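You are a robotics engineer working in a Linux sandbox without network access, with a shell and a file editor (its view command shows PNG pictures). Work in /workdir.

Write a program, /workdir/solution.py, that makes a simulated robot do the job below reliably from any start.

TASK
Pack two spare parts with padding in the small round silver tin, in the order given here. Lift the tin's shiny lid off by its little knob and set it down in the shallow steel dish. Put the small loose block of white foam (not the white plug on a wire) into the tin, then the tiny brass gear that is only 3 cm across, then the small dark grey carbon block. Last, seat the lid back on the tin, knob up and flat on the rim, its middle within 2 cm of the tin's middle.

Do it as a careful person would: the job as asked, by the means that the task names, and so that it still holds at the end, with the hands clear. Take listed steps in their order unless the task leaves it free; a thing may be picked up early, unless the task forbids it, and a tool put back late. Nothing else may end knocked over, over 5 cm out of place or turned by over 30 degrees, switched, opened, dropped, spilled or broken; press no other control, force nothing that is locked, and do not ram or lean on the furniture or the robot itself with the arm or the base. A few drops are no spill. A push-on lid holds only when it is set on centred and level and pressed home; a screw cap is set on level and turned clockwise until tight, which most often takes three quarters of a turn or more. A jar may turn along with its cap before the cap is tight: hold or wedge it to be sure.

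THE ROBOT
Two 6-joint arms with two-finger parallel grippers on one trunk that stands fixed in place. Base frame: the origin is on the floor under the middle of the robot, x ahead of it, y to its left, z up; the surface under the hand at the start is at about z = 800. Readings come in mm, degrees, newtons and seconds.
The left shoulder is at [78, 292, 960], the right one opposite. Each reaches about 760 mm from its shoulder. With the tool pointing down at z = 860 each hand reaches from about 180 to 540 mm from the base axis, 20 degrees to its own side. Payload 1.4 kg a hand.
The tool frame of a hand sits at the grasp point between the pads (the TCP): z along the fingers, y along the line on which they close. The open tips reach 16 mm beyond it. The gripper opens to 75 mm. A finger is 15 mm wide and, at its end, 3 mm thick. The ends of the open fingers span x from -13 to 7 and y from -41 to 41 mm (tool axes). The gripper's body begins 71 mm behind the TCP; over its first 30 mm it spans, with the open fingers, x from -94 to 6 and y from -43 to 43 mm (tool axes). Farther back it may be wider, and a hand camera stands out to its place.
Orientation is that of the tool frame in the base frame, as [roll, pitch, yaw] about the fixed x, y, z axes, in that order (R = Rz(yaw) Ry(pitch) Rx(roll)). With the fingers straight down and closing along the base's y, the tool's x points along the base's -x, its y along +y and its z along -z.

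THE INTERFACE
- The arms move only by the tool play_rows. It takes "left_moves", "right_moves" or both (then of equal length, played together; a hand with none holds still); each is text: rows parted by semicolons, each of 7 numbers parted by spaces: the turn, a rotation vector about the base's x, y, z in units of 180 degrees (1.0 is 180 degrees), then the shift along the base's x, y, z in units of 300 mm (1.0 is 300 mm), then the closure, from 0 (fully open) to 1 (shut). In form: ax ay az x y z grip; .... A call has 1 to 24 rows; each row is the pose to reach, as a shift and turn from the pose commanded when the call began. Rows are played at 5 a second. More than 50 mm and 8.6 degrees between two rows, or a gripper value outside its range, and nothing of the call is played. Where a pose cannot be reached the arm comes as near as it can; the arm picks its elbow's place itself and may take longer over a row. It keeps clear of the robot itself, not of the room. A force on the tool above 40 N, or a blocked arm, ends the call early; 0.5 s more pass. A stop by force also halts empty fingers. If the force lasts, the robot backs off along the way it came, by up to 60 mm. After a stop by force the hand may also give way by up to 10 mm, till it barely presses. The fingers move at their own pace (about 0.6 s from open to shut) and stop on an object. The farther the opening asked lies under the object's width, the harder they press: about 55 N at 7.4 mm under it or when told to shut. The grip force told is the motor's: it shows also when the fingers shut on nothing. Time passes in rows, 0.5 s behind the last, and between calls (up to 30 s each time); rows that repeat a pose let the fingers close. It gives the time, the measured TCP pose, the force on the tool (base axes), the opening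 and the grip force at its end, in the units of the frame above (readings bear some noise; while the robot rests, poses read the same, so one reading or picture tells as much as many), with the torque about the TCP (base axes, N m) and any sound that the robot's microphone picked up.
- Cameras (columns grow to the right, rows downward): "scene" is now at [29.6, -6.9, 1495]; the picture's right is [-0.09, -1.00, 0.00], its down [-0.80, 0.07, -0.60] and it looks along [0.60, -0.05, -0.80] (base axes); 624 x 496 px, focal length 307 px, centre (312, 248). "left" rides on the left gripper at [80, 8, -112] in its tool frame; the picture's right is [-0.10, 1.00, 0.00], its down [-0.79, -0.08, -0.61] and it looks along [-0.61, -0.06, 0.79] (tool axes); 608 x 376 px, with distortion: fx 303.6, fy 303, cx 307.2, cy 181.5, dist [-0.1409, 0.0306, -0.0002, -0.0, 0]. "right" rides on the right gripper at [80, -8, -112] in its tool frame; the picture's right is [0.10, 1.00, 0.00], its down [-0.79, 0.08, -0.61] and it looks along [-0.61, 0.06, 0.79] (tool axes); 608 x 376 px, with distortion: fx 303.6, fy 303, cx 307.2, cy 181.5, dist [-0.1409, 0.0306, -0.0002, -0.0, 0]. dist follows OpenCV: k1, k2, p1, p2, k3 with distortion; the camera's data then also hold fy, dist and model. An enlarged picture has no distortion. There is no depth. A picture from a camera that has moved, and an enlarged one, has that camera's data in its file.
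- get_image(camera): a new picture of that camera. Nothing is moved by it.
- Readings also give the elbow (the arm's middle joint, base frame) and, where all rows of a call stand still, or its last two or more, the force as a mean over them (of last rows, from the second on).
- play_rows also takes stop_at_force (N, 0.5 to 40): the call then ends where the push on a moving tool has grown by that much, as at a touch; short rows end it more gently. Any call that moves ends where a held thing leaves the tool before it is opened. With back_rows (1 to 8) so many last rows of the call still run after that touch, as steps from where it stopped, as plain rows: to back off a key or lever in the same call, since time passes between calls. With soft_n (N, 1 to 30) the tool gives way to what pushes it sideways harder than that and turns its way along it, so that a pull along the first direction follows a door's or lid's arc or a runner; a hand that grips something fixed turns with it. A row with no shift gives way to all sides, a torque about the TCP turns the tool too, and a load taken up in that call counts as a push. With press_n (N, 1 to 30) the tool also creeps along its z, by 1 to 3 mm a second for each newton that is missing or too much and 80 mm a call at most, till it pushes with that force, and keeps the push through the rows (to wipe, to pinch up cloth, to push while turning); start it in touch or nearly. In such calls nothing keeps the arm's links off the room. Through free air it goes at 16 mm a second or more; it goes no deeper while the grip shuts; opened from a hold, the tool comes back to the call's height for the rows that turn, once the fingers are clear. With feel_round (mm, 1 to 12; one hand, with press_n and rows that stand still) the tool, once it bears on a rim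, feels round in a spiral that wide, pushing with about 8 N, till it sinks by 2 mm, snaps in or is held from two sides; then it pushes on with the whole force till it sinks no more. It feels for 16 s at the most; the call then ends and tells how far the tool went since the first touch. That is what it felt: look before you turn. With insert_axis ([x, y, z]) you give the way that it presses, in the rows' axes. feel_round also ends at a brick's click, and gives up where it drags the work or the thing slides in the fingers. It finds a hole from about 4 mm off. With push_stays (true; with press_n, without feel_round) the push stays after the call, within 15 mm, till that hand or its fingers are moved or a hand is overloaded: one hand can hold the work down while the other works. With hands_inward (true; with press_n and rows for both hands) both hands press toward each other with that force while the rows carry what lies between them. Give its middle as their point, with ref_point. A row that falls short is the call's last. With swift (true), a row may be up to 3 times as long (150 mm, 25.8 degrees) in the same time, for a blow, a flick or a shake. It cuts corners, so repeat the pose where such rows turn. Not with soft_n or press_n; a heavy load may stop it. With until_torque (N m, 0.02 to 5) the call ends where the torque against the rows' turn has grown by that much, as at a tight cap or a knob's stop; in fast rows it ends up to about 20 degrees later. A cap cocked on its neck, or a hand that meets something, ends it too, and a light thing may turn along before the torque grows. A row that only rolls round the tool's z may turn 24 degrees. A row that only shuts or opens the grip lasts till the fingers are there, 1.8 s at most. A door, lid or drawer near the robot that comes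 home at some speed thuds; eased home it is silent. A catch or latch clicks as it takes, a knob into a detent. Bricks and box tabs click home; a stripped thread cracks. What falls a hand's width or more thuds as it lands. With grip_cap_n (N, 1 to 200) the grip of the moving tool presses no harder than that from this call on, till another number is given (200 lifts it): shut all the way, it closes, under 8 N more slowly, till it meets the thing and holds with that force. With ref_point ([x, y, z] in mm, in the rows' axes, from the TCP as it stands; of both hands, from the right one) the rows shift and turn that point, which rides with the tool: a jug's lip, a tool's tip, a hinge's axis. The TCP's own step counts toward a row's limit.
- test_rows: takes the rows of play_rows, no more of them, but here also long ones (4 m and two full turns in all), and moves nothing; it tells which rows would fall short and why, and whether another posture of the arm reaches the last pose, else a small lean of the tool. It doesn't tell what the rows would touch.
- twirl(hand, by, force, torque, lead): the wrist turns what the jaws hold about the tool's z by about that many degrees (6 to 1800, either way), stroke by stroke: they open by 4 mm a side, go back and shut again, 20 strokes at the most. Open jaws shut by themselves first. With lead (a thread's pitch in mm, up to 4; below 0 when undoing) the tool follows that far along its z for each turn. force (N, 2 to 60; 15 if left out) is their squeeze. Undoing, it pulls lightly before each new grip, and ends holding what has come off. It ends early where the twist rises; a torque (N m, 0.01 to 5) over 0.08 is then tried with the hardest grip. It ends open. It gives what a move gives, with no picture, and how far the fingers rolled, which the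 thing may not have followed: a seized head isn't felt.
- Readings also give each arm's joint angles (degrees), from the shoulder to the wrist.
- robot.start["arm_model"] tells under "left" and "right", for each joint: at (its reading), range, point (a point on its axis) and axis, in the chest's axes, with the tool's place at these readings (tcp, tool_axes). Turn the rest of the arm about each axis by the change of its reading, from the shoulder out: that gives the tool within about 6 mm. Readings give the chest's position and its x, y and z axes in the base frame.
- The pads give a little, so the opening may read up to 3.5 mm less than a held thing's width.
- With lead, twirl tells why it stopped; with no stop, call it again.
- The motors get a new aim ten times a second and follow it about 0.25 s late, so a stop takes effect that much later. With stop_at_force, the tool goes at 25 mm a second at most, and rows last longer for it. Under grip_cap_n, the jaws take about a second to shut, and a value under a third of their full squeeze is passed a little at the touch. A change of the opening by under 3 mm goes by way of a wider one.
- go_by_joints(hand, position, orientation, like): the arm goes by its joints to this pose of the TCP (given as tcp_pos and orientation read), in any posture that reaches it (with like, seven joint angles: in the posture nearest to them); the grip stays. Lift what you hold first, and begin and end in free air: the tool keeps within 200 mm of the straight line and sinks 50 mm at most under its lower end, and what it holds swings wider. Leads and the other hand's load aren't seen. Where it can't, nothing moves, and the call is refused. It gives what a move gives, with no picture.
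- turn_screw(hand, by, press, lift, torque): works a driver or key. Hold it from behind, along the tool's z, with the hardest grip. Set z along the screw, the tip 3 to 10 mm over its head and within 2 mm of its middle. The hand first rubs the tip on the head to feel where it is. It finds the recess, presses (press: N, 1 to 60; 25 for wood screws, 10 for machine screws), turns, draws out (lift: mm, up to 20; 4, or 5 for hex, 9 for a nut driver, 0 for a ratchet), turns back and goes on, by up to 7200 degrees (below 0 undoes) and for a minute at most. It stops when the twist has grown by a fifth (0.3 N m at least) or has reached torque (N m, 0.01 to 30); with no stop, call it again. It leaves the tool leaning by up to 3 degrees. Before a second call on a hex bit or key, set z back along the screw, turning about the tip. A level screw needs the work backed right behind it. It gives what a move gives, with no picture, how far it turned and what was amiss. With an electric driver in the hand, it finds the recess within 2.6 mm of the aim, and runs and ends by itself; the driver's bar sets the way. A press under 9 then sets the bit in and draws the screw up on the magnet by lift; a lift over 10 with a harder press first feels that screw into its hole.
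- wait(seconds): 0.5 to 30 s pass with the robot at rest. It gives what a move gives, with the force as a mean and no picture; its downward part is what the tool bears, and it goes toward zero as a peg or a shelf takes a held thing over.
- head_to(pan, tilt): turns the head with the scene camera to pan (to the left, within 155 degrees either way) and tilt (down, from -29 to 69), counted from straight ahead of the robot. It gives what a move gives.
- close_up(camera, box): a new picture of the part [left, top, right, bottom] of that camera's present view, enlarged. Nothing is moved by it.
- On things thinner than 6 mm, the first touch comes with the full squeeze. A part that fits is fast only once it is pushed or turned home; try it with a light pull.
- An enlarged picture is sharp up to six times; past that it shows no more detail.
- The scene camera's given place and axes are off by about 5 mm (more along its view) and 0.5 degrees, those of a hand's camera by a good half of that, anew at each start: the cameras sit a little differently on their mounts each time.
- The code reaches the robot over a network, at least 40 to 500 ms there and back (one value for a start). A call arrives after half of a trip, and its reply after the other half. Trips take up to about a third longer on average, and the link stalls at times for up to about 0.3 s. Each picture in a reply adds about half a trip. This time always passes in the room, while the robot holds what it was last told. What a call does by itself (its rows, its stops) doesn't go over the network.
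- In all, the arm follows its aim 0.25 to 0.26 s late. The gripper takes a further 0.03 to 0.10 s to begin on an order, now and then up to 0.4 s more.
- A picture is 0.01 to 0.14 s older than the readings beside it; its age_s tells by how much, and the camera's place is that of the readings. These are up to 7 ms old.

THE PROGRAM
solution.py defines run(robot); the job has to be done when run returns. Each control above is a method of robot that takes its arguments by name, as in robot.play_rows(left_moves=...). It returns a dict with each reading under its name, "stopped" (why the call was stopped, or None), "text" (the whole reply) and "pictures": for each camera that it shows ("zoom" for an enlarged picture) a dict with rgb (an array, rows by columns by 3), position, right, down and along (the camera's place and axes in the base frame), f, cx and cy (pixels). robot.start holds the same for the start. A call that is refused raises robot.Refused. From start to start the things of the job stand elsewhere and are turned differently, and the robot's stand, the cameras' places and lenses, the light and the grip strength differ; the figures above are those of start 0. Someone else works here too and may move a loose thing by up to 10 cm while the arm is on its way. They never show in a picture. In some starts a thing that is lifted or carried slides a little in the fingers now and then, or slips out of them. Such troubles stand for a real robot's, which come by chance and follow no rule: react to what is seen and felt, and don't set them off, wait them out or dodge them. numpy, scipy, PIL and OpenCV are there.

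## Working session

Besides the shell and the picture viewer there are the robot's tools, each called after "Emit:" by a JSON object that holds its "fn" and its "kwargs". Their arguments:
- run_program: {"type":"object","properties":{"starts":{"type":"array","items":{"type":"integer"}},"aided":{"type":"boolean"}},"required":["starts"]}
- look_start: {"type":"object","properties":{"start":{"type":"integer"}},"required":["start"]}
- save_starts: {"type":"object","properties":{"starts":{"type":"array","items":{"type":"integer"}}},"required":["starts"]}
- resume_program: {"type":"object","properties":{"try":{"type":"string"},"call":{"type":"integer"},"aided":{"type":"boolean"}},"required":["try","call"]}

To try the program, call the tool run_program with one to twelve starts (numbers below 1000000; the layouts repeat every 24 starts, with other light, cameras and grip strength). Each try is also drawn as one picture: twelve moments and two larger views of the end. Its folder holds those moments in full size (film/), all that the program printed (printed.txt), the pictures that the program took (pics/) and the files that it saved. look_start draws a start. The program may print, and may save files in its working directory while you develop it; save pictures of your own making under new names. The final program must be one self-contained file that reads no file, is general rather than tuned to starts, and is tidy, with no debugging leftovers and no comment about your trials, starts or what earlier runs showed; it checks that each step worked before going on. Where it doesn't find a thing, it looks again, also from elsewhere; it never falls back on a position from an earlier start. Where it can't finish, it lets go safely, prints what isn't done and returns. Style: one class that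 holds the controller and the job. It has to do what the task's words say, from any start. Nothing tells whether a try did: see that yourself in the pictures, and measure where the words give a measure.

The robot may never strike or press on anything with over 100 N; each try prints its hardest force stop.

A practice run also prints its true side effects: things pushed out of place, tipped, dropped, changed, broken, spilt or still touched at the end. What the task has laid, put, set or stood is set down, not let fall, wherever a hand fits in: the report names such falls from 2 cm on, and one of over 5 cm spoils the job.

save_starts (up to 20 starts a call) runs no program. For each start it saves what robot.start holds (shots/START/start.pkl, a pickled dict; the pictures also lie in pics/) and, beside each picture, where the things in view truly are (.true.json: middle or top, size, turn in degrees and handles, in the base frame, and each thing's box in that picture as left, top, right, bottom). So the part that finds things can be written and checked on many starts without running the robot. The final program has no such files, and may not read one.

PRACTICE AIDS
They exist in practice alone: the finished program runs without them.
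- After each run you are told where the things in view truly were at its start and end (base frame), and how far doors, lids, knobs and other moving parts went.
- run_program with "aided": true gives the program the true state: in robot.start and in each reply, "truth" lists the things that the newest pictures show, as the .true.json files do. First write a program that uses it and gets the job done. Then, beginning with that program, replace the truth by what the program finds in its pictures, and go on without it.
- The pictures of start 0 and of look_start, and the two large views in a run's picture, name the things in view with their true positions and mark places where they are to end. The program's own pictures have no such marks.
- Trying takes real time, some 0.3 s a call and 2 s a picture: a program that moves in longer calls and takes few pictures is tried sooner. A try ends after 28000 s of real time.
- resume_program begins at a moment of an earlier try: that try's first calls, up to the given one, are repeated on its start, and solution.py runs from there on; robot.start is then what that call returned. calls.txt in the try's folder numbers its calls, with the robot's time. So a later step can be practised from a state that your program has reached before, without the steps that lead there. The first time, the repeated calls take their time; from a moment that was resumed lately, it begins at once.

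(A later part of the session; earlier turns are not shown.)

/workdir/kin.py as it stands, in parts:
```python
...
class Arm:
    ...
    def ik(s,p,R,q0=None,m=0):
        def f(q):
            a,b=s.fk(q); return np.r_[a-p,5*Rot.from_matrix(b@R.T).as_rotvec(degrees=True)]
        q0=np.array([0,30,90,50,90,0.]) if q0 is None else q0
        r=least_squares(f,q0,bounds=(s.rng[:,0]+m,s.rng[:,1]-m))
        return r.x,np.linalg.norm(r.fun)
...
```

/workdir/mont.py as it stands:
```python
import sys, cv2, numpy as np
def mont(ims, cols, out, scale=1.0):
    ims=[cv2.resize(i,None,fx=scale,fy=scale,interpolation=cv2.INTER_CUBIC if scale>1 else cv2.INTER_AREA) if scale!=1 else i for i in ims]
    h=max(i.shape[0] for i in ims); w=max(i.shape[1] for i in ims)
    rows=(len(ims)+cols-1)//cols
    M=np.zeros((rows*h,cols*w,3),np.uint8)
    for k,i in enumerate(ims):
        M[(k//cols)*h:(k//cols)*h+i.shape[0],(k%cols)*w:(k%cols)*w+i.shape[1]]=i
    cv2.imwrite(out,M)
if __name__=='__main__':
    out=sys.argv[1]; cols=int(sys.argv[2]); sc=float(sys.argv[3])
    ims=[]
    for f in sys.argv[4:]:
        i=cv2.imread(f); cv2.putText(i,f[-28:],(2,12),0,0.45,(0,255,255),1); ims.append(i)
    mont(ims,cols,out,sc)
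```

View /workdir/v/a.png

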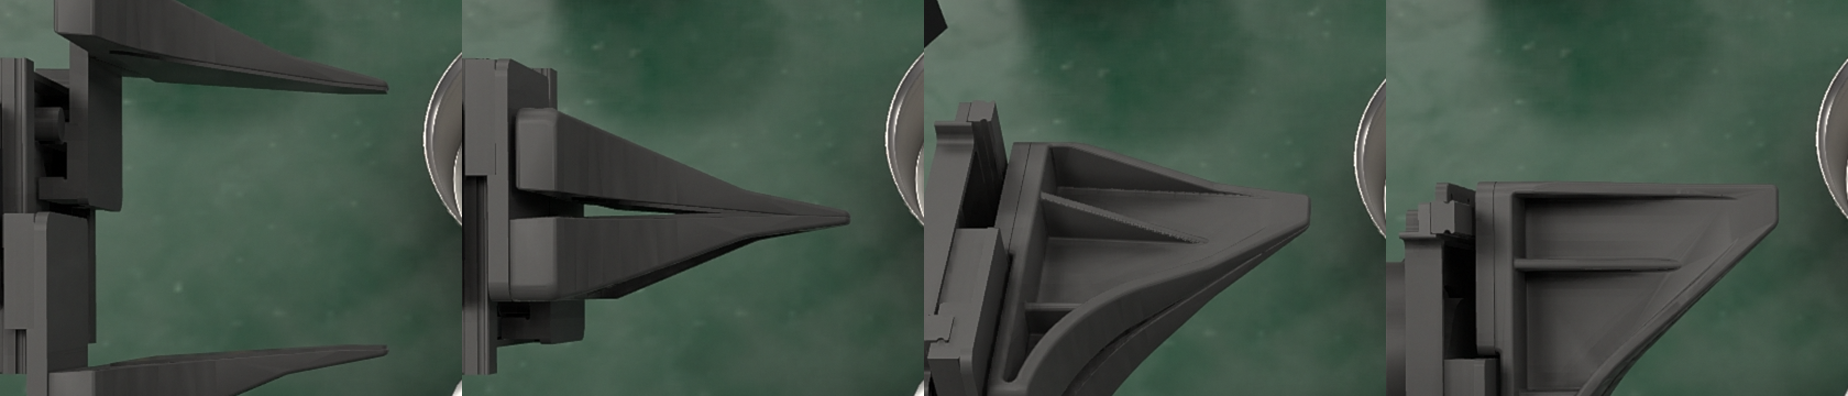

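View /workdir/v/b.png

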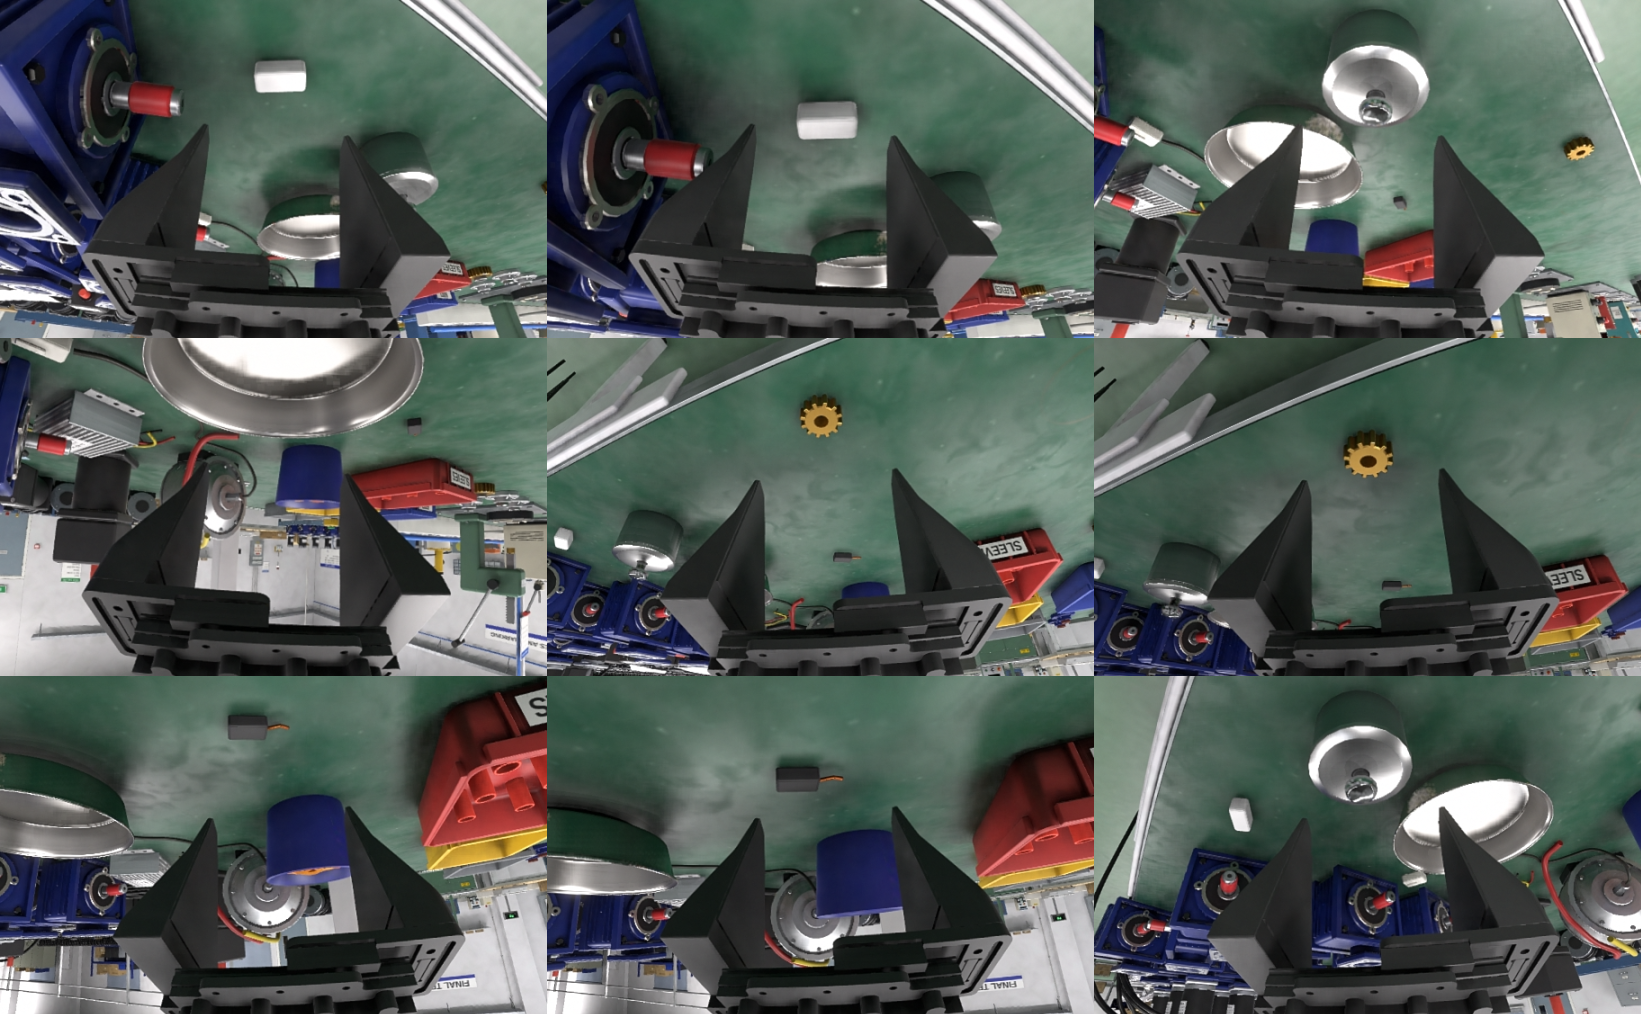

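```bash
cd /workdir; cat > reg.py <<'E'
import pickle, cv2, numpy as np, sys, time
from scipy.spatial.transform import Rotation as Rot
from scipy.optimize import least_squares
from mont import mont
np.set_printoptions(suppress=True,linewidth=200)
def rv(v): return Rot.from_rotvec(v,degrees=True).as_matrix()
def vr(R): return Rot.from_matrix(R).as_rotvec(degrees=True)
class Cam:
    def __init__(s,p):
        s.rgb=p['rgb']; s.c=np.array(p['position'],float); s.R=Rot.from_matrix(np.c_[p['right'],p['down'],p['along']]).as_matrix()
        s.f=np.array([p['f'],p.get('fy',p['f'])]); s.pp=np.array([p['cx'],p['cy']]); s.k=p['dist'][:2] if p.get('dist') is not None else (0,0)
    def proj(s,X,c=None,R=None):
        d=(X-(s.c if c is None else c))@(s.R if R is None else R); z=np.maximum(d[...,2:],1e-3); n=d[...,:2]/z
        r2=np.minimum((n*n).sum(-1,keepdims=True),3)
        return s.pp+s.f*n*(1+s.k[0]*r2+s.k[1]*r2*r2)-0.5
X0,Y0,NX,NY=200,-320,560,700
G=np.dstack([*np.meshgrid(np.arange(NX)+X0,np.arange(NY)+Y0,indexing='ij'),np.full((NX,NY),800.)]).astype(float)
def green(rgb):
    f=cv2.GaussianBlur(rgb.astype(np.float32),(0,0),1.2)+4
    return np.log(f[...,1]/np.maximum(f[...,0],f[...,2]))
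def warp(cam,img):
    u=cam.proj(G).astype(np.float32)
    return cv2.remap(img,u[...,0],u[...,1],cv2.INTER_LINEAR)
def band(I,M,a=1.5,b=7):
    M=M.astype(np.float32)
    g=lambda s: cv2.GaussianBlur(I*M,(0,0),s)/np.maximum(cv2.GaussianBlur(M,(0,0),s),1e-3)
    return (g(a)-g(b))*M
def ortho(cam):
    m=(green(cam.rgb)>0.04).astype(np.uint8); m[:2]=0;m[-2:]=0;m[:,:2]=0;m[:,-2:]=0
    m=cv2.erode(m,np.ones((5,5)))
    I=np.log(cam.rgb.astype(np.float32).sum(2)+20)
    return warp(cam,I),warp(cam,m.astype(np.float32))>0.99
def scene_map(log):
    S=np.zeros((NX,NY),np.float32);W=S.copy()
    for t,r in log:
        if t=='tile':
            I,M=ortho(Cam(r['pictures']['zoom'])); S+=band(I,M); W+=M
    return S/np.maximum(W,1),W>0
if __name__=='__main__':
    st,log=pickle.load(open(sys.argv[1]+'/log.pkl','rb'))
    S,M=scene_map(log)
    v=lambda B: cv2.cvtColor(np.clip(128+B*2500,0,255).astype(np.uint8)[::-1,::-1],cv2.COLOR_GRAY2BGR)
    ims=[v(S)]
    for t,r in log:
        for c,p in r['pictures'].items():
            if c in('left','right'):
                I,m=ortho(Cam(p)); ims.append(v(band(I,m)))
    mont([ims[i] for i in (0,1,3,5,7,9)],3,'v/a.png',0.85)
E
python3 reg.py runs/005_start5
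```

```text
(no output)
```

View /workdir/v/a.png

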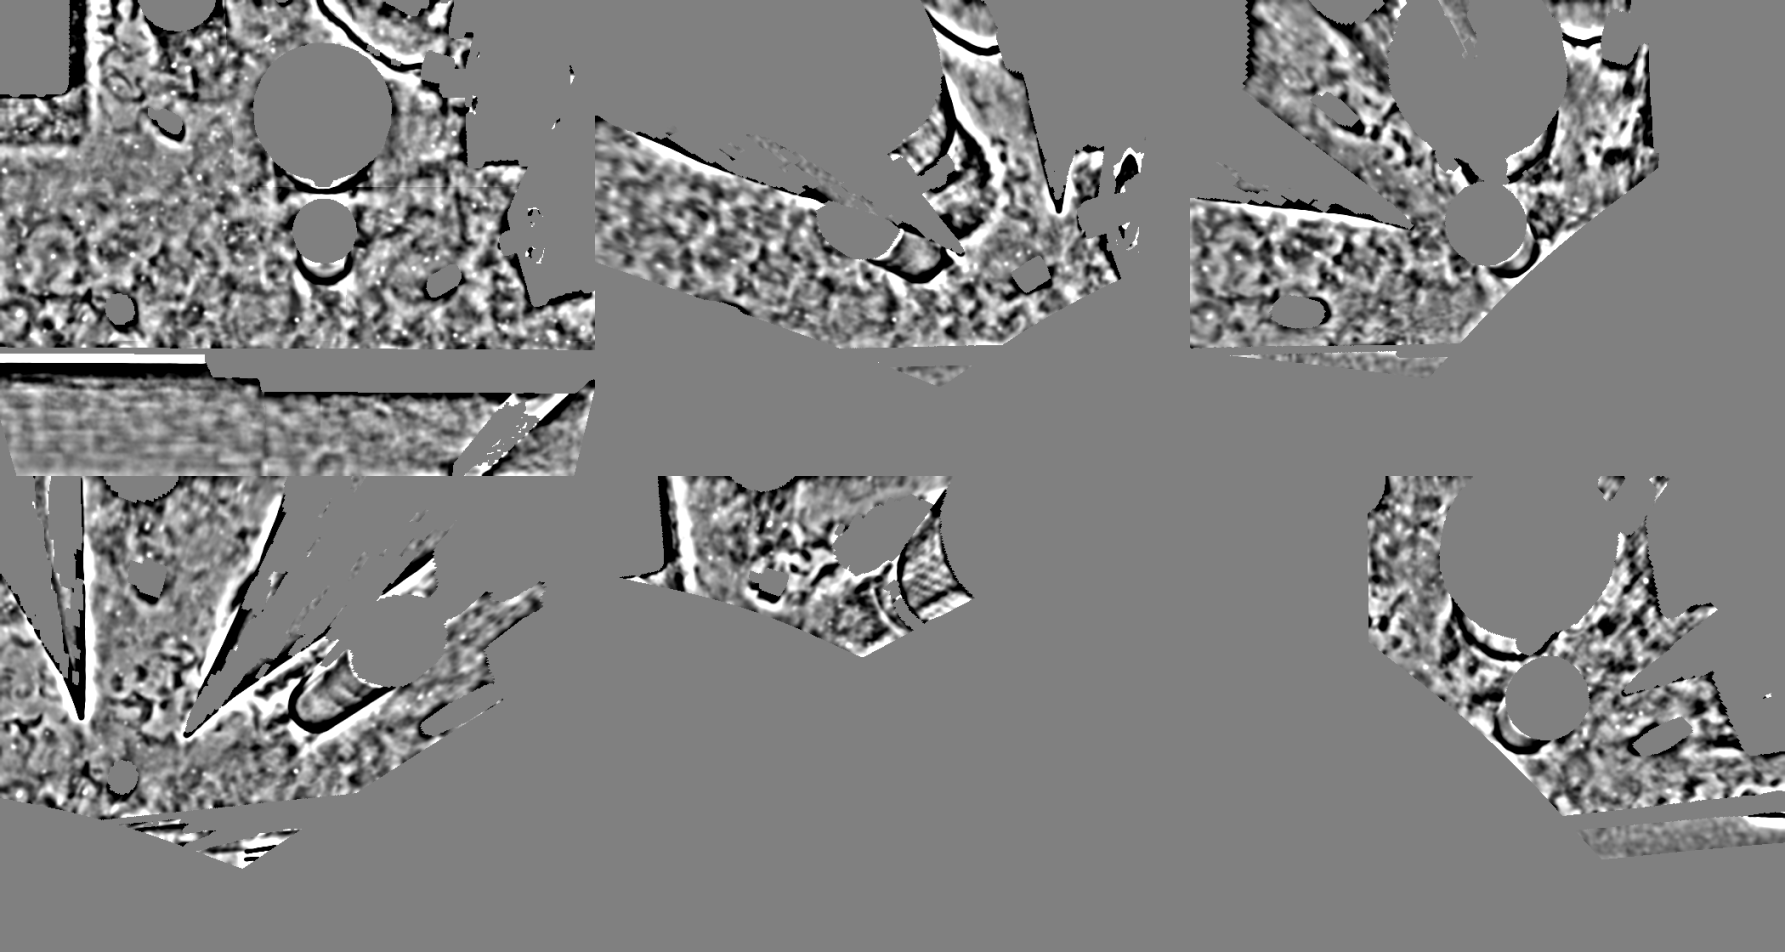

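```bash
cd /workdir; cat > reg2.py <<'E'
from reg import *
import reg
def feats(rgb,mode):
    f=rgb.astype(np.float32)
    if mode==0: return np.log(f.sum(2)+20)
    L=(f/255)**2.2
    if mode==1: return np.log(np.maximum(cv2.GaussianBlur(L[...,1]-L[...,0],(0,0),0.8),0)+0.01)
    if mode==2: return np.log(np.maximum(cv2.GaussianBlur(L[...,1]-0.6*L[...,0],(0,0),0.5),0)+0.01)
def ortho2(cam,mode):
    m=(green(cam.rgb)>0.04).astype(np.uint8); m[:2]=0;m[-2:]=0;m[:,:2]=0;m[:,-2:]=0
    m=cv2.erode(m,np.ones((5,5)))
    M=warp(cam,m.astype(np.float32))>0.99
    B=band(warp(cam,feats(cam.rgb,mode)),M,1.0,5)
    s=np.sqrt(cv2.GaussianBlur(B*B,(0,0),5)/np.maximum(cv2.GaussianBlur(M.astype(np.float32),(0,0),5),0.1))
    return B/(s+0.004),M
def smap(log,mode):
    S=np.zeros((NX,NY),np.float32);W=S.copy()
    for t,r in log:
        if t=='tile':
            B,M=ortho2(Cam(r['pictures']['zoom']),mode); S+=B; W+=M
    return S/np.maximum(W,1),W>0
def register(cam,S,SM,mode,tcp):
    c0,R0=cam.c.copy(),cam.R.copy(); x=np.zeros(6)
    def pose(x):
        Q=rv(x[3:]); return tcp+x[:3]+Q@(c0-tcp),Q@R0
    for rad,h,sc in ((25,16,4),(8,16,1.5),(4,16,1)):
        cam.c,cam.R=pose(x)
        B,M=ortho2(cam,mode); P=[];Q=[];C=[]
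        for i in range(h+rad,NX-h-rad,12):
            for j in range(h+rad,NY-h-rad,12):
                if M[i-h:i+h+1,j-h:j+h+1].mean()<0.75 or SM[i-h:i+h+1,j-h:j+h+1].mean()<0.6: continue
                if np.hypot(*(G[i,j,:2]-cam.c[:2]))>2.2*(cam.c[2]-800): continue
                r=cv2.matchTemplate(S[i-h-rad:i+h+rad+1,j-h-rad:j+h+rad+1],B[i-h:i+h+1,j-h:j+h+1],cv2.TM_CCOEFF_NORMED)
                a,b=np.unravel_index(r.argmax(),r.shape)
                if min(a,b)==0 or max(a,b)==2*rad or r[a,b]<0.4: continue
                da=0.5*(r[a-1,b]-r[a+1,b])/(r[a-1,b]-2*r[a,b]+r[a+1,b]); db=0.5*(r[a,b-1]-r[a,b+1])/(r[a,b-1]-2*r[a,b]+r[a,b+1])
                P.append(G[i,j]); Q.append(G[i,j]+[a+da-rad,b+db-rad,0]); C.append(r[a,b])
        if len(P)<5: return None
        P,Q,C=map(np.array,(P,Q,C)); rays=(P-cam.c)@cam.R
        def res(x):
            c,R=pose(x); d=rays@R.T; return (c+d*((800-c[2])/d[:,2:]))[:,:2]-Q[:,:2]
        for s in (sc*3,sc):
            x=least_squares(lambda x:np.r_[res(x).ravel(),x[:3]/15,x[3:]/8],x,loss='cauchy',f_scale=s).x
        e=np.linalg.norm(res(x),axis=1)
    cam.c,cam.R=pose(x)
    return x,(e<1.5).sum(),len(e),np.median(C),np.median(e)
if __name__=='__main__':
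  for d in sys.argv[2:]:
    st,log=pickle.load(open(d+'/log.pkl','rb'))
    for mode in eval(sys.argv[1]):
        S,SM=smap(log,mode); print(d,mode)
        for t,r in log:
            for c,p in r['pictures'].items():
                if c in('left','right'):
                    o=register(Cam(p),S,SM,mode,np.array(r[c+'_tcp_pos']))
                    print('  ',c[0],t[:5],int(r[c+'_tcp_pos'][2]),o and (o[0].round(1),int(o[1]),o[2],round(float(o[3]),2),round(float(o[4]),2)))
E
python3 reg2.py 0,1,2 runs/005_start5; python3 reg2.py 2, runs/005_start0 runs/005_start8 runs/005_start13
```

```text
runs/005_start5 0
   r foam  879 (array([-5.1, -3.4, -0.4,  0.8,  1. , -1.7]), 245, 263, 0.86, 0.33)
   r foam  837 (array([-5.6, -3.2,  0.1,  0.8,  1. , -1.7]), 135, 148, 0.83, 0.37)
   r plug 897 (array([-4.8, -6.3, -2.3,  0.4,  1.4, -1.6]), 312, 348, 0.75, 0.38)
   r steel 905 (array([-7.2, -4.5, -4. ,  0.7,  1.5, -0.8]), 54, 56, 0.75, 0.31)
   l brass 879 (array([-6.5, -0.2,  0.3,  0. ,  0.5, -6. ]), 241, 255, 0.78, 0.33)
   l brass 838 (array([-6.3, -0.8,  0.6,  0.1,  0.6, -6.2]), 129, 137, 0.71, 0.36)
   l carbo 880 (array([-7.8,  2.7, -5. ,  2.1,  0.5, -6. ]), 101, 107, 0.61, 0.53)
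   l carbo 841 (array([-8.1,  1.6, -4.5,  2.2,  0.3, -5.7]), 79, 84, 0.67, 0.44)
   l plug 902 (array([-4.6,  7. , -4. ,  1.1,  0.3, -6.2]), 233, 269, 0.69, 0.52)
runs/005_start5 1
   r foam  879 (array([-4.9, -3.5, -0.6,  0.9,  1. , -1.7]), 287, 322, 0.65, 0.52)
   r foam  837 (array([-5.2, -3.1, -0.3,  0.9,  1. , -1.4]), 190, 212, 0.62, 0.52)
   r plug 897 (array([-4.6, -6.4, -2.6,  0.4,  1.5, -1.6]), 329, 379, 0.61, 0.58)
   r steel 905 (array([-7.7, -3.8, -4.2,  0.7,  1.4, -1. ]), 56, 60, 0.63, 0.36)
   l brass 879 (array([-6.4, -0.1,  0.1,  0. ,  0.5, -6.1]), 362, 401, 0.6, 0.54)
   l brass 838 (array([-6.1, -0.6,  0.2, -0. ,  0.5, -6.3]), 211, 228, 0.59, 0.55)
   l carbo 880 (array([-8.3,  2.5, -4.9,  2.2,  0.3, -5.8]), 171, 184, 0.65, 0.52)
   l carbo 841 (array([-8.6,  1.9, -4.2,  2.3,  0.4, -5.8]), 112, 116, 0.67, 0.44)
   l plug 902 (array([-4.6,  6.6, -3.9,  1.3,  0.4, -6.1]), 267, 301, 0.62, 0.56)
runs/005_start5 2
   r foam  879 (array([-4.9, -3.3, -0.6,  0.9,  1. , -1.7]), 242, 264, 0.71, 0.4)
   r foam  837 (array([-5.4, -3.2,  0. ,  0.8,  1.1, -1.6]), 143, 159, 0.68, 0.47)
   r plug 897 (array([-4.8, -6.2, -2.4,  0.4,  1.5, -1.6]), 314, 346, 0.66, 0.5)
   r steel 905 (array([-7.2, -4.1, -3.9,  0.6,  1.6, -0.9]), 57, 61, 0.63, 0.31)
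   l brass 879 (array([-6.4, -0.1,  0.1,  0. ,  0.5, -6. ]), 253, 262, 0.65, 0.39)
   l brass 838 (array([-6. , -0.6,  0.1, -0.1,  0.4, -6.3]), 126, 137, 0.63, 0.37)
   l carbo 880 (array([-7.9,  2.5, -5.1,  2.2,  0.4, -5.8]), 111, 122, 0.6, 0.51)
   l carbo 841 (array([-8.3,  1.8, -4.4,  2.2,  0.4, -5.7]), 92, 98, 0.64, 0.34)
   l plug 902 (array([-4.6,  6.8, -3.9,  1.2,  0.4, -6.2]), 214, 238, 0.59, 0.57)
runs/005_start0 2
   r foam  877 (array([ 2.4, -1. ,  1.6, -2.2, -3. ,  4.3]), 218, 238, 0.64, 0.48)
   r foam  837 (array([ 2.6, -1.6,  2.7, -2.4, -2.9,  4.2]), 126, 143, 0.59, 0.56)
   r plug 906 (array([ 1.7, -0.7, -0.5, -1.8, -3.5,  4.2]), 260, 295, 0.66, 0.55)
   r steel 904 (array([-2.8,  1.3,  0.5, -3.3, -3.4,  3.3]), 131, 140, 0.68, 0.36)
   l brass 880 (array([-1.1,  0.4,  1.1,  0.3,  1. ,  1.5]), 273, 284, 0.62, 0.5)
   l brass 838 (array([-1.1,  0.3,  1.6,  0.4,  1.1,  1.5]), 156, 161, 0.64, 0.49)
   l carbo 881 (array([-2.5, -1.4,  1. ,  0.2,  1.1,  1.2]), 245, 280, 0.65, 0.4)
   l carbo 841 (array([-2.4, -1. ,  1.3,  0.2,  1.2,  1.2]), 187, 196, 0.67, 0.37)
   l plug 906 (array([ 1.4,  5.1, -1.2,  1.4,  0.8,  1.5]), 202, 226, 0.57, 0.5)
runs/005_start8 2
   r foam  880 (array([-7.2, -4.2,  4.1,  0.2,  1.9, -1.8]), 207, 226, 0.66, 0.52)
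   r foam  837 (array([-6.4, -4.2,  3.5,  0.2,  2. , -1.6]), 144, 166, 0.59, 0.61)
   r plug 904 (array([-4.3, -9.7,  1.5, -0.9,  1.8, -1.8]), 236, 274, 0.63, 0.58)
   r steel 892 (array([-6. , -6.7,  0.7, -0.3,  2.3, -1.5]), 212, 252, 0.66, 0.54)
   l brass 878 (array([ 1. ,  1.1,  0.2,  1.2, -0.4, -3.3]), 289, 309, 0.57, 0.53)
   l brass 837 (array([ 1. ,  1.2,  0.6,  1.3, -0.2, -3.2]), 151, 157, 0.57, 0.42)
   l carbo 881 (array([-1. , -1.3,  0.1,  1.2, -0.1, -3.6]), 200, 235, 0.57, 0.58)
   l carbo 839 (array([ 0.1, -0.4, -0.1,  1.4, -0.2, -3.3]), 101, 109, 0.6, 0.47)
   l plug 906 (array([-0.6,  0.1, -1.5,  1.4, -0.5, -3.4]), 154, 197, 0.59, 0.67)
runs/005_start13 2
   r foam  880 (array([ 6.1,  2.7,  1.8,  0.5, -0.7, -0.4]), 188, 199, 0.66, 0.4)
   r foam  838 (array([ 6.1,  1.9,  2.2,  0.4, -0.6, -0.6]), 98, 105, 0.59, 0.48)
   r plug 904 (array([ 7.6,  2.7,  0.2,  0.3, -0.5, -0.7]), 196, 212, 0.66, 0.43)
   r steel 904 (array([ 7.6,  0.3,  2. ,  0.3, -0.3, -0.5]), 149, 160, 0.69, 0.42)
   l brass 878 (array([ 7.7,  4.9,  0.9,  1.6,  0.8, -3.3]), 234, 259, 0.63, 0.52)
   l brass 837 (array([ 7.6,  4.6,  0.9,  1.7,  0.9, -3.4]), 104, 112, 0.62, 0.48)
   l carbo 881 (array([ 8.6,  1.4,  1.5,  1.4,  1.4, -3.3]), 228, 240, 0.69, 0.35)
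   l carbo 839 (array([ 8.4,  1.4,  0.7,  1.3,  1.4, -3.4]), 162, 170, 0.63, 0.38)
   l plug 903 (array([ 7.8,  4. , -1.4,  2.4,  0.3, -3.3]), 183, 211, 0.58, 0.55)
```

```bash
cd /workdir; cat > t1.py <<'E'
from reg2 import *
from kin import Arm
for d in sys.argv[1:]:
    st,log=pickle.load(open(d+'/log.pkl','rb'))
    S,SM=smap(log,0); print(d)
    for t,r in log:
        for c,p in r['pictures'].items():
            if c in('left','right'):
                A=Arm(st['arm_model'][c],np.array(st['chest position']))
                tcp=np.array(r[c+'_tcp_pos']); R=Rot.from_euler('xyz',r[c+'_orientation'],degrees=True).as_matrix()
                x=register(Cam(p),S,SM,0,tcp)[0]
                q=np.array(r[c+'_joint angles'])[A.k]
                q0=A.ik(tcp,R,q)[0]; q1=A.ik(tcp+x[:3],rv(x[3:])@R,q)[0]
                print('  ',c[0],t[:5],q.round(0),x.round(1),(q1-q0).round(1))
E
python3 t1.py runs/005_start5 runs/005_start8 | cut -c1-150
python3 - <<'E'
import pickle, cv2, numpy as np
from mont import mont
np.set_printoptions(suppress=True,linewidth=200)
ims=[]
for s in range(40):
    st=pickle.load(open(f'/workdir/shots/{s}/start.pkl','rb'))
    im=st['pictures']['left']['rgb'][105:185,195:425,::-1].copy()
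    for u in ((227,149),(384,136)): cv2.drawMarker(im,(u[0]-195,u[1]-105),(0,0,255),0,5)
    ims.append(im)
mont(ims,5,'/workdir/v/a.png',1.5)
E
```

```text
runs/005_start5
   r foam  [24. 26. 95. 43. 90.  0.] [-5.1 -3.4 -0.4  0.8  1.  -1.7] [-0.7 -0.7  1.1  0.2 -0.8  1.3]
   r foam  [ 24.  30. 100.  35.  90.   0.] [-5.6 -3.2  0.1  0.8  1.  -1.7] [-0.6 -0.8  1.2  0.2 -0.8  1.4]
   r plug [37. 47. 57. 57. 90.  0.] [-4.8 -6.3 -2.3  0.4  1.4 -1.6] [-0.6 -1.1  2.4 -0.3 -0.8  1.3]
   r steel [30. 50. 60. 25. 90. -0.] [-7.2 -4.5 -4.   0.7  1.5 -0.8] [-0.3 -1.4  3.  -0.6 -0.6  1.3]
   l brass [ 10.  14. 112.  39.  90.   0.] [-6.5 -0.2  0.3  0.   0.5 -6. ] [ 0.2 -0.9  0.9  0.5 -1.6 -5.6]
   l brass [ 10.  18. 117.  30.  90.   0.] [-6.3 -0.8  0.6  0.1  0.6 -6.2] [ 0.3 -0.8  0.8  0.6 -1.5 -5.7]
   l carbo [11. 48. 63. 33. 90.  0.] [-7.8  2.7 -5.   2.1  0.5 -6. ] [-0.2 -1.1  2.7 -0.6 -2.  -6.2]
   l carbo [11. 51. 68. 26. 90.  0.] [-8.1  1.6 -4.5  2.2  0.3 -5.7] [-0.  -1.2  2.9 -1.  -1.6 -5.9]
   l plug [37. 46. 58. 57. 90. -0.] [-4.6  7.  -4.   1.1  0.3 -6.2] [-0.2 -1.2  2.8 -0.6 -1.4 -6.3]
runs/005_start8
   r foam  [ 23.   3. 124.  37.  90.   0.] [-7.2 -4.2  4.4  0.1  1.9 -1.8] [-0.7 -0.7 -0.5  2.9 -0.5  1.3]
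   r foam  [ 23.   7. 130.  27.  90.   0.] [-6.5 -4.1  3.8  0.2  1.9 -1.7] [-0.8 -0.7 -0.4  2.7 -0.6  1. ]
   r plug [40. 23. 94. 48. 90.  0.] [-4.3 -9.8  1.8 -1.   1.9 -1.8] [-0.9 -0.3 -0.2  2.5 -0.2  0.9]
   r steel [26. 47. 57. 59. 90. -0.] [-6.3 -6.9  0.7 -0.3  2.4 -1.6] [-0.7  0.3 -0.8  2.8 -0.5  1.1]
   l brass [ 38.  16. 109.  39.  90.   0.] [ 1.1  1.1  0.4  1.2 -0.3 -3.2] [ 0.3  0.4 -0.6  0.7  0.3 -3.1]
   l brass [ 38.  20. 113.  31.  90.   0.] [ 1.1  1.   0.4  1.3 -0.3 -3.2] [ 0.3  0.4 -0.7  0.8  0.4 -3.1]
   l carbo [34. 40. 72. 52. 90.  0.] [-0.8 -1.4  0.1  1.2 -0.1 -3.6] [ 0.6  0.6 -1.1  1.1  0.2 -3.2]
   l carbo [35. 43. 78. 44. 90.  0.] [ 0.1 -0.2  0.   1.2 -0.2 -3.4] [ 0.4  0.5 -0.9  0.9  0.3 -3.1]
   l plug [49. 40. 67. 57. 90.  0.] [-0.8  0.3 -1.4  1.3 -0.5 -3.4] [ 0.5  0.6 -0.7  0.8  0.4 -3.1]
```

View /workdir/v/a.png

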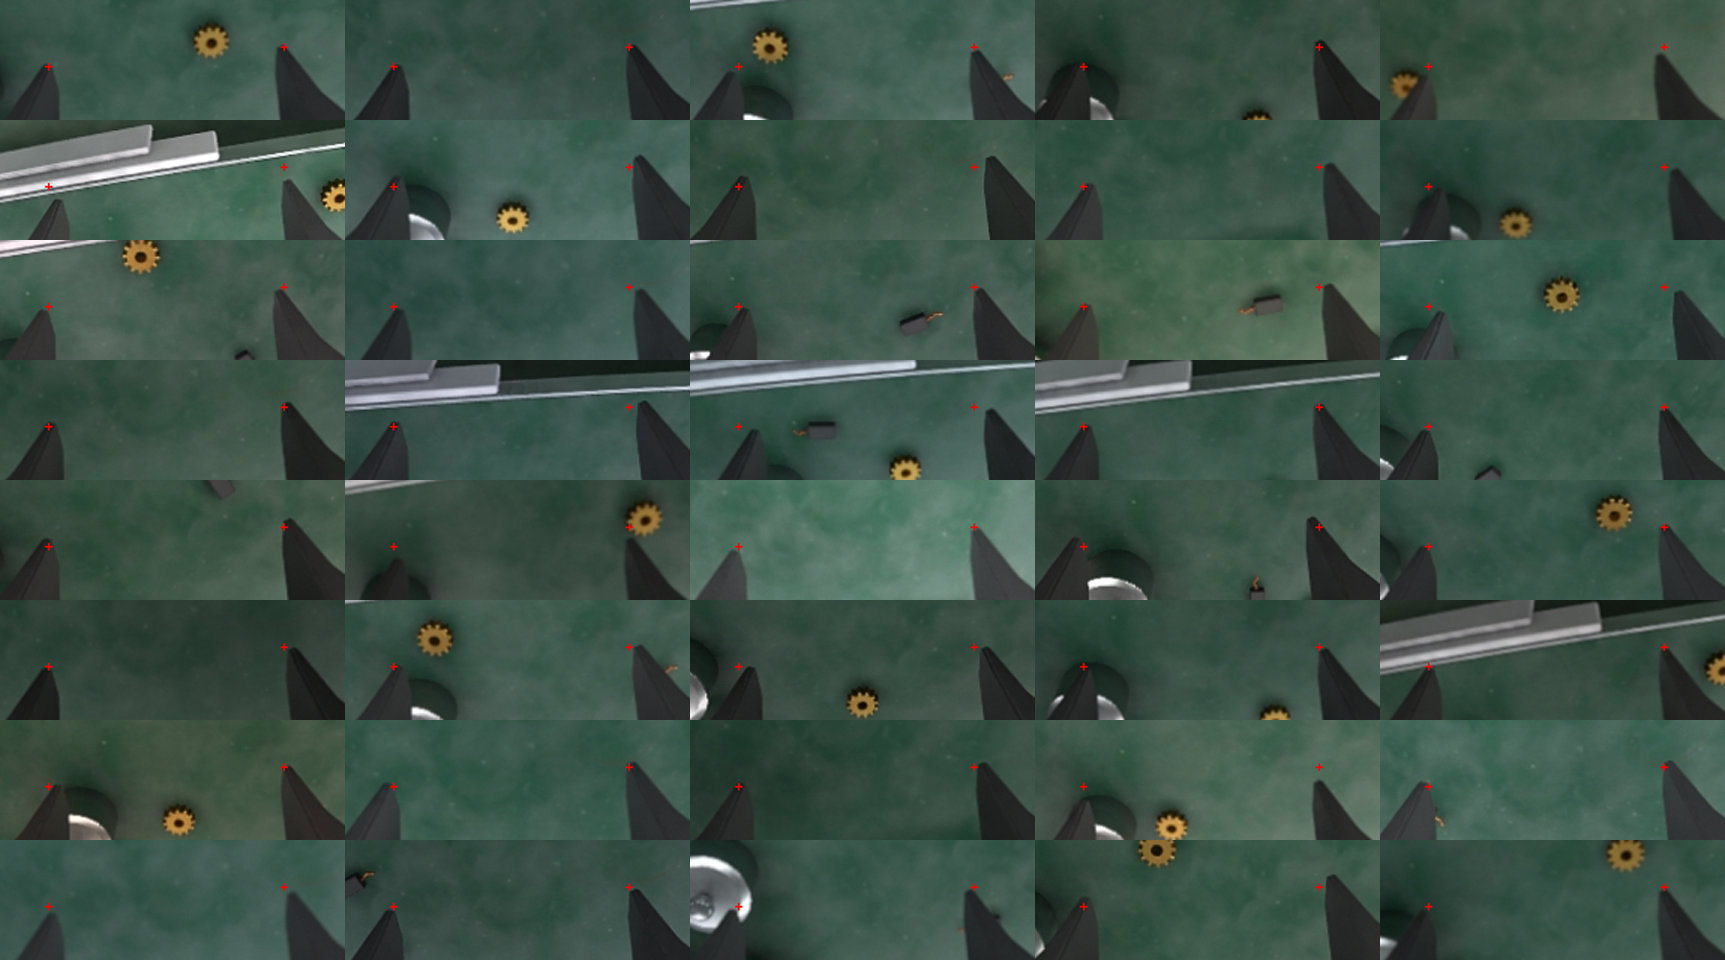

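```bash
cd /workdir; df -h . | tail -1; cat > t2.py <<'E'
from reg import *
from scipy.optimize import minimize
from scipy.ndimage import map_coordinates
def outline(w,P):
    x0,z0,t0,t1,xi,sl=P
    out=[]
    for s in (-1,1):
        h=np.linspace(28,2,12); a=np.c_[0*h+x0,s*(w/2+t0+t1*h),z0-h]
        tip=np.array([[x0-1,s*(w/2+t0/2),z0]])
        x=np.linspace(x0-4,xi,3); b=np.c_[x,0*x+s*w/2,0*x+z0]
        h=np.linspace(2,22,8); c=np.c_[xi-sl*h,0*h+s*w/2,z0-h]
        out.append(np.r_[a,tip,b,c])
    return np.array(out)
def score(cam,L,pts,shifts,gap):
    uv=cam.proj(pts[None]+shifts[:,None,None,:])
    t=np.gradient(uv,axis=2); n=t[...,::-1]*[1,-1]; n/=np.linalg.norm(n,axis=-1,keepdims=True)
    def smp(u):
        u=u.reshape(len(u),-1,2).astype(np.float32); return cv2.remap(L,u[...,0],u[...,1],cv2.INTER_LINEAR)
    d=np.linalg.norm(smp(uv+gap*n)-smp(uv-gap*n),axis=-1)
    return np.sqrt(d+0.02).mean(1)
def fit(p,tcp,R,w,P,gap=1.0):
    cam=Cam(p); L=np.log(cv2.GaussianBlur(p['rgb'].astype(np.float32),(0,0),gap*0.7)+25)
    pts=outline(w,P)@R.T+tcp; best=np.zeros(3)
    for span,st in ((np.array([10,10,9]),np.array([.7,.7,3])),(np.array([1,1,3]),np.array([.15,.15,.4]))):
        g=np.stack(np.meshgrid(*[np.arange(-a,a+1e-6,b) for a,b in zip(span,st)]),-1).reshape(-1,3)@cam.R.T+best
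        sc=score(cam,L,pts,g,gap); best=g[sc.argmax()]
    return best,sc.max(),cam.proj(pts+best)
if __name__=='__main__':
    P=eval(sys.argv[1]); res=[];ims=[]
    for s in range(40):
        st=pickle.load(open(f'shots/{s}/start.pkl','rb'))
        for h in ('left','right'):
            R=Rot.from_euler('xyz',st[h+'_orientation'],degrees=True).as_matrix()
            b,sc,uv=fit(st['pictures'][h],np.array(st[h+'_tcp_pos']),R,st[h+'_opening'],P)
            res.append(np.r_[b@R,sc])
            if s<6:
                im=cv2.resize(st['pictures'][h]['rgb'][120:220,180:440,::-1],None,fx=3,fy=3,interpolation=cv2.INTER_CUBIC)
                for u in uv.reshape(-1,2): cv2.circle(im,tuple(((u-[180,120]+.5)*3).astype(int)),1,(0,0,255),-1)
                ims.append(im)
    res=np.array(res); 
    for k in (0,1): print(np.median(res[k::2],0).round(2),res[k::2].mean(0).round(2),res[k::2].std(0).round(2),res[k::2].min(0).round(2),res[k::2].max(0).round(2))
    mont(ims[:6],2,'v/a.png')
E
python3 t2.py 6,16,2.2,0.16,-5,0.95
cat > t3.py <<'E'
from reg2 import *
st,log=pickle.load(open('runs/005_start0/log.pkl','rb'))
S,SM=smap(log,0); ims=[]; T={t['name']:t for t in st['truth']}
for k,(t,r) in enumerate(log):
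    for c,p in r['pictures'].items():
        if c in('left','right'):
            cam=Cam(p); register(cam,S,SM,0,np.array(r[c+'_tcp_pos']))
            z=Cam(log[k+1][1]['pictures']['zoom']); z.c,z.R=cam.c,cam.R
            zz={'foam piece':814,'plug':843,'brass pinion':812,'carbon brush':809}.get(t)
            if zz and r[c+'_tcp_pos'][2]>870:
                a=(np.arange(400)-200)/5; X,Y=np.meshgrid(-a,-a,indexing='ij'); c0=T[t]['centre']
                u=z.proj(np.dstack([X+c0[0],Y+c0[1],0*X+zz])).astype(np.float32)
                im=cv2.remap(z.rgb,u[...,0],u[...,1],cv2.INTER_LINEAR)[...,::-1].copy()
                im[::50,::5]=255; im[::5,::50]=255; ims.append(im)
ims=ims[:4]
for n,zz in (('foam piece',814),('plug',843),('brass pinion',812),('carbon brush',809)):
    c0=T[n]['centre']; im=np.zeros((400,400,3),np.uint8)
    for t,r in log:
        if t=='tile':
            z=Cam(r['pictures']['zoom']); u=z.proj(np.dstack([X+c0[0],Y+c0[1],0*X+zz])).astype(np.float32)
            w=cv2.remap(z.rgb,u[...,0],u[...,1],cv2.INTER_LINEAR)[...,::-1]; m=w.sum(2)>im.sum(2); im[m]=w[m]
    im[::50,::5]=255; im[::5,::50]=255; ims.append(im)
mont(ims,4,'v/b.png')
E
python3 t3.py
```

```text
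/dev/vda        252G  1.7G   80G   3% /
[ 0.49  0.25 -0.58  0.72] [ 0.85  0.44 -0.64  0.72] [2.71 1.8  2.45 0.06] [-5.68 -2.86 -5.1   0.61] [6.67 4.22 5.03 0.82]
[ 0.24  0.04 -0.75  0.64] [ 0.53 -0.16 -1.26  0.65] [2.27 2.03 2.68 0.09] [-4.09 -4.7  -7.08  0.48] [4.94 3.48 4.9  0.86]
```

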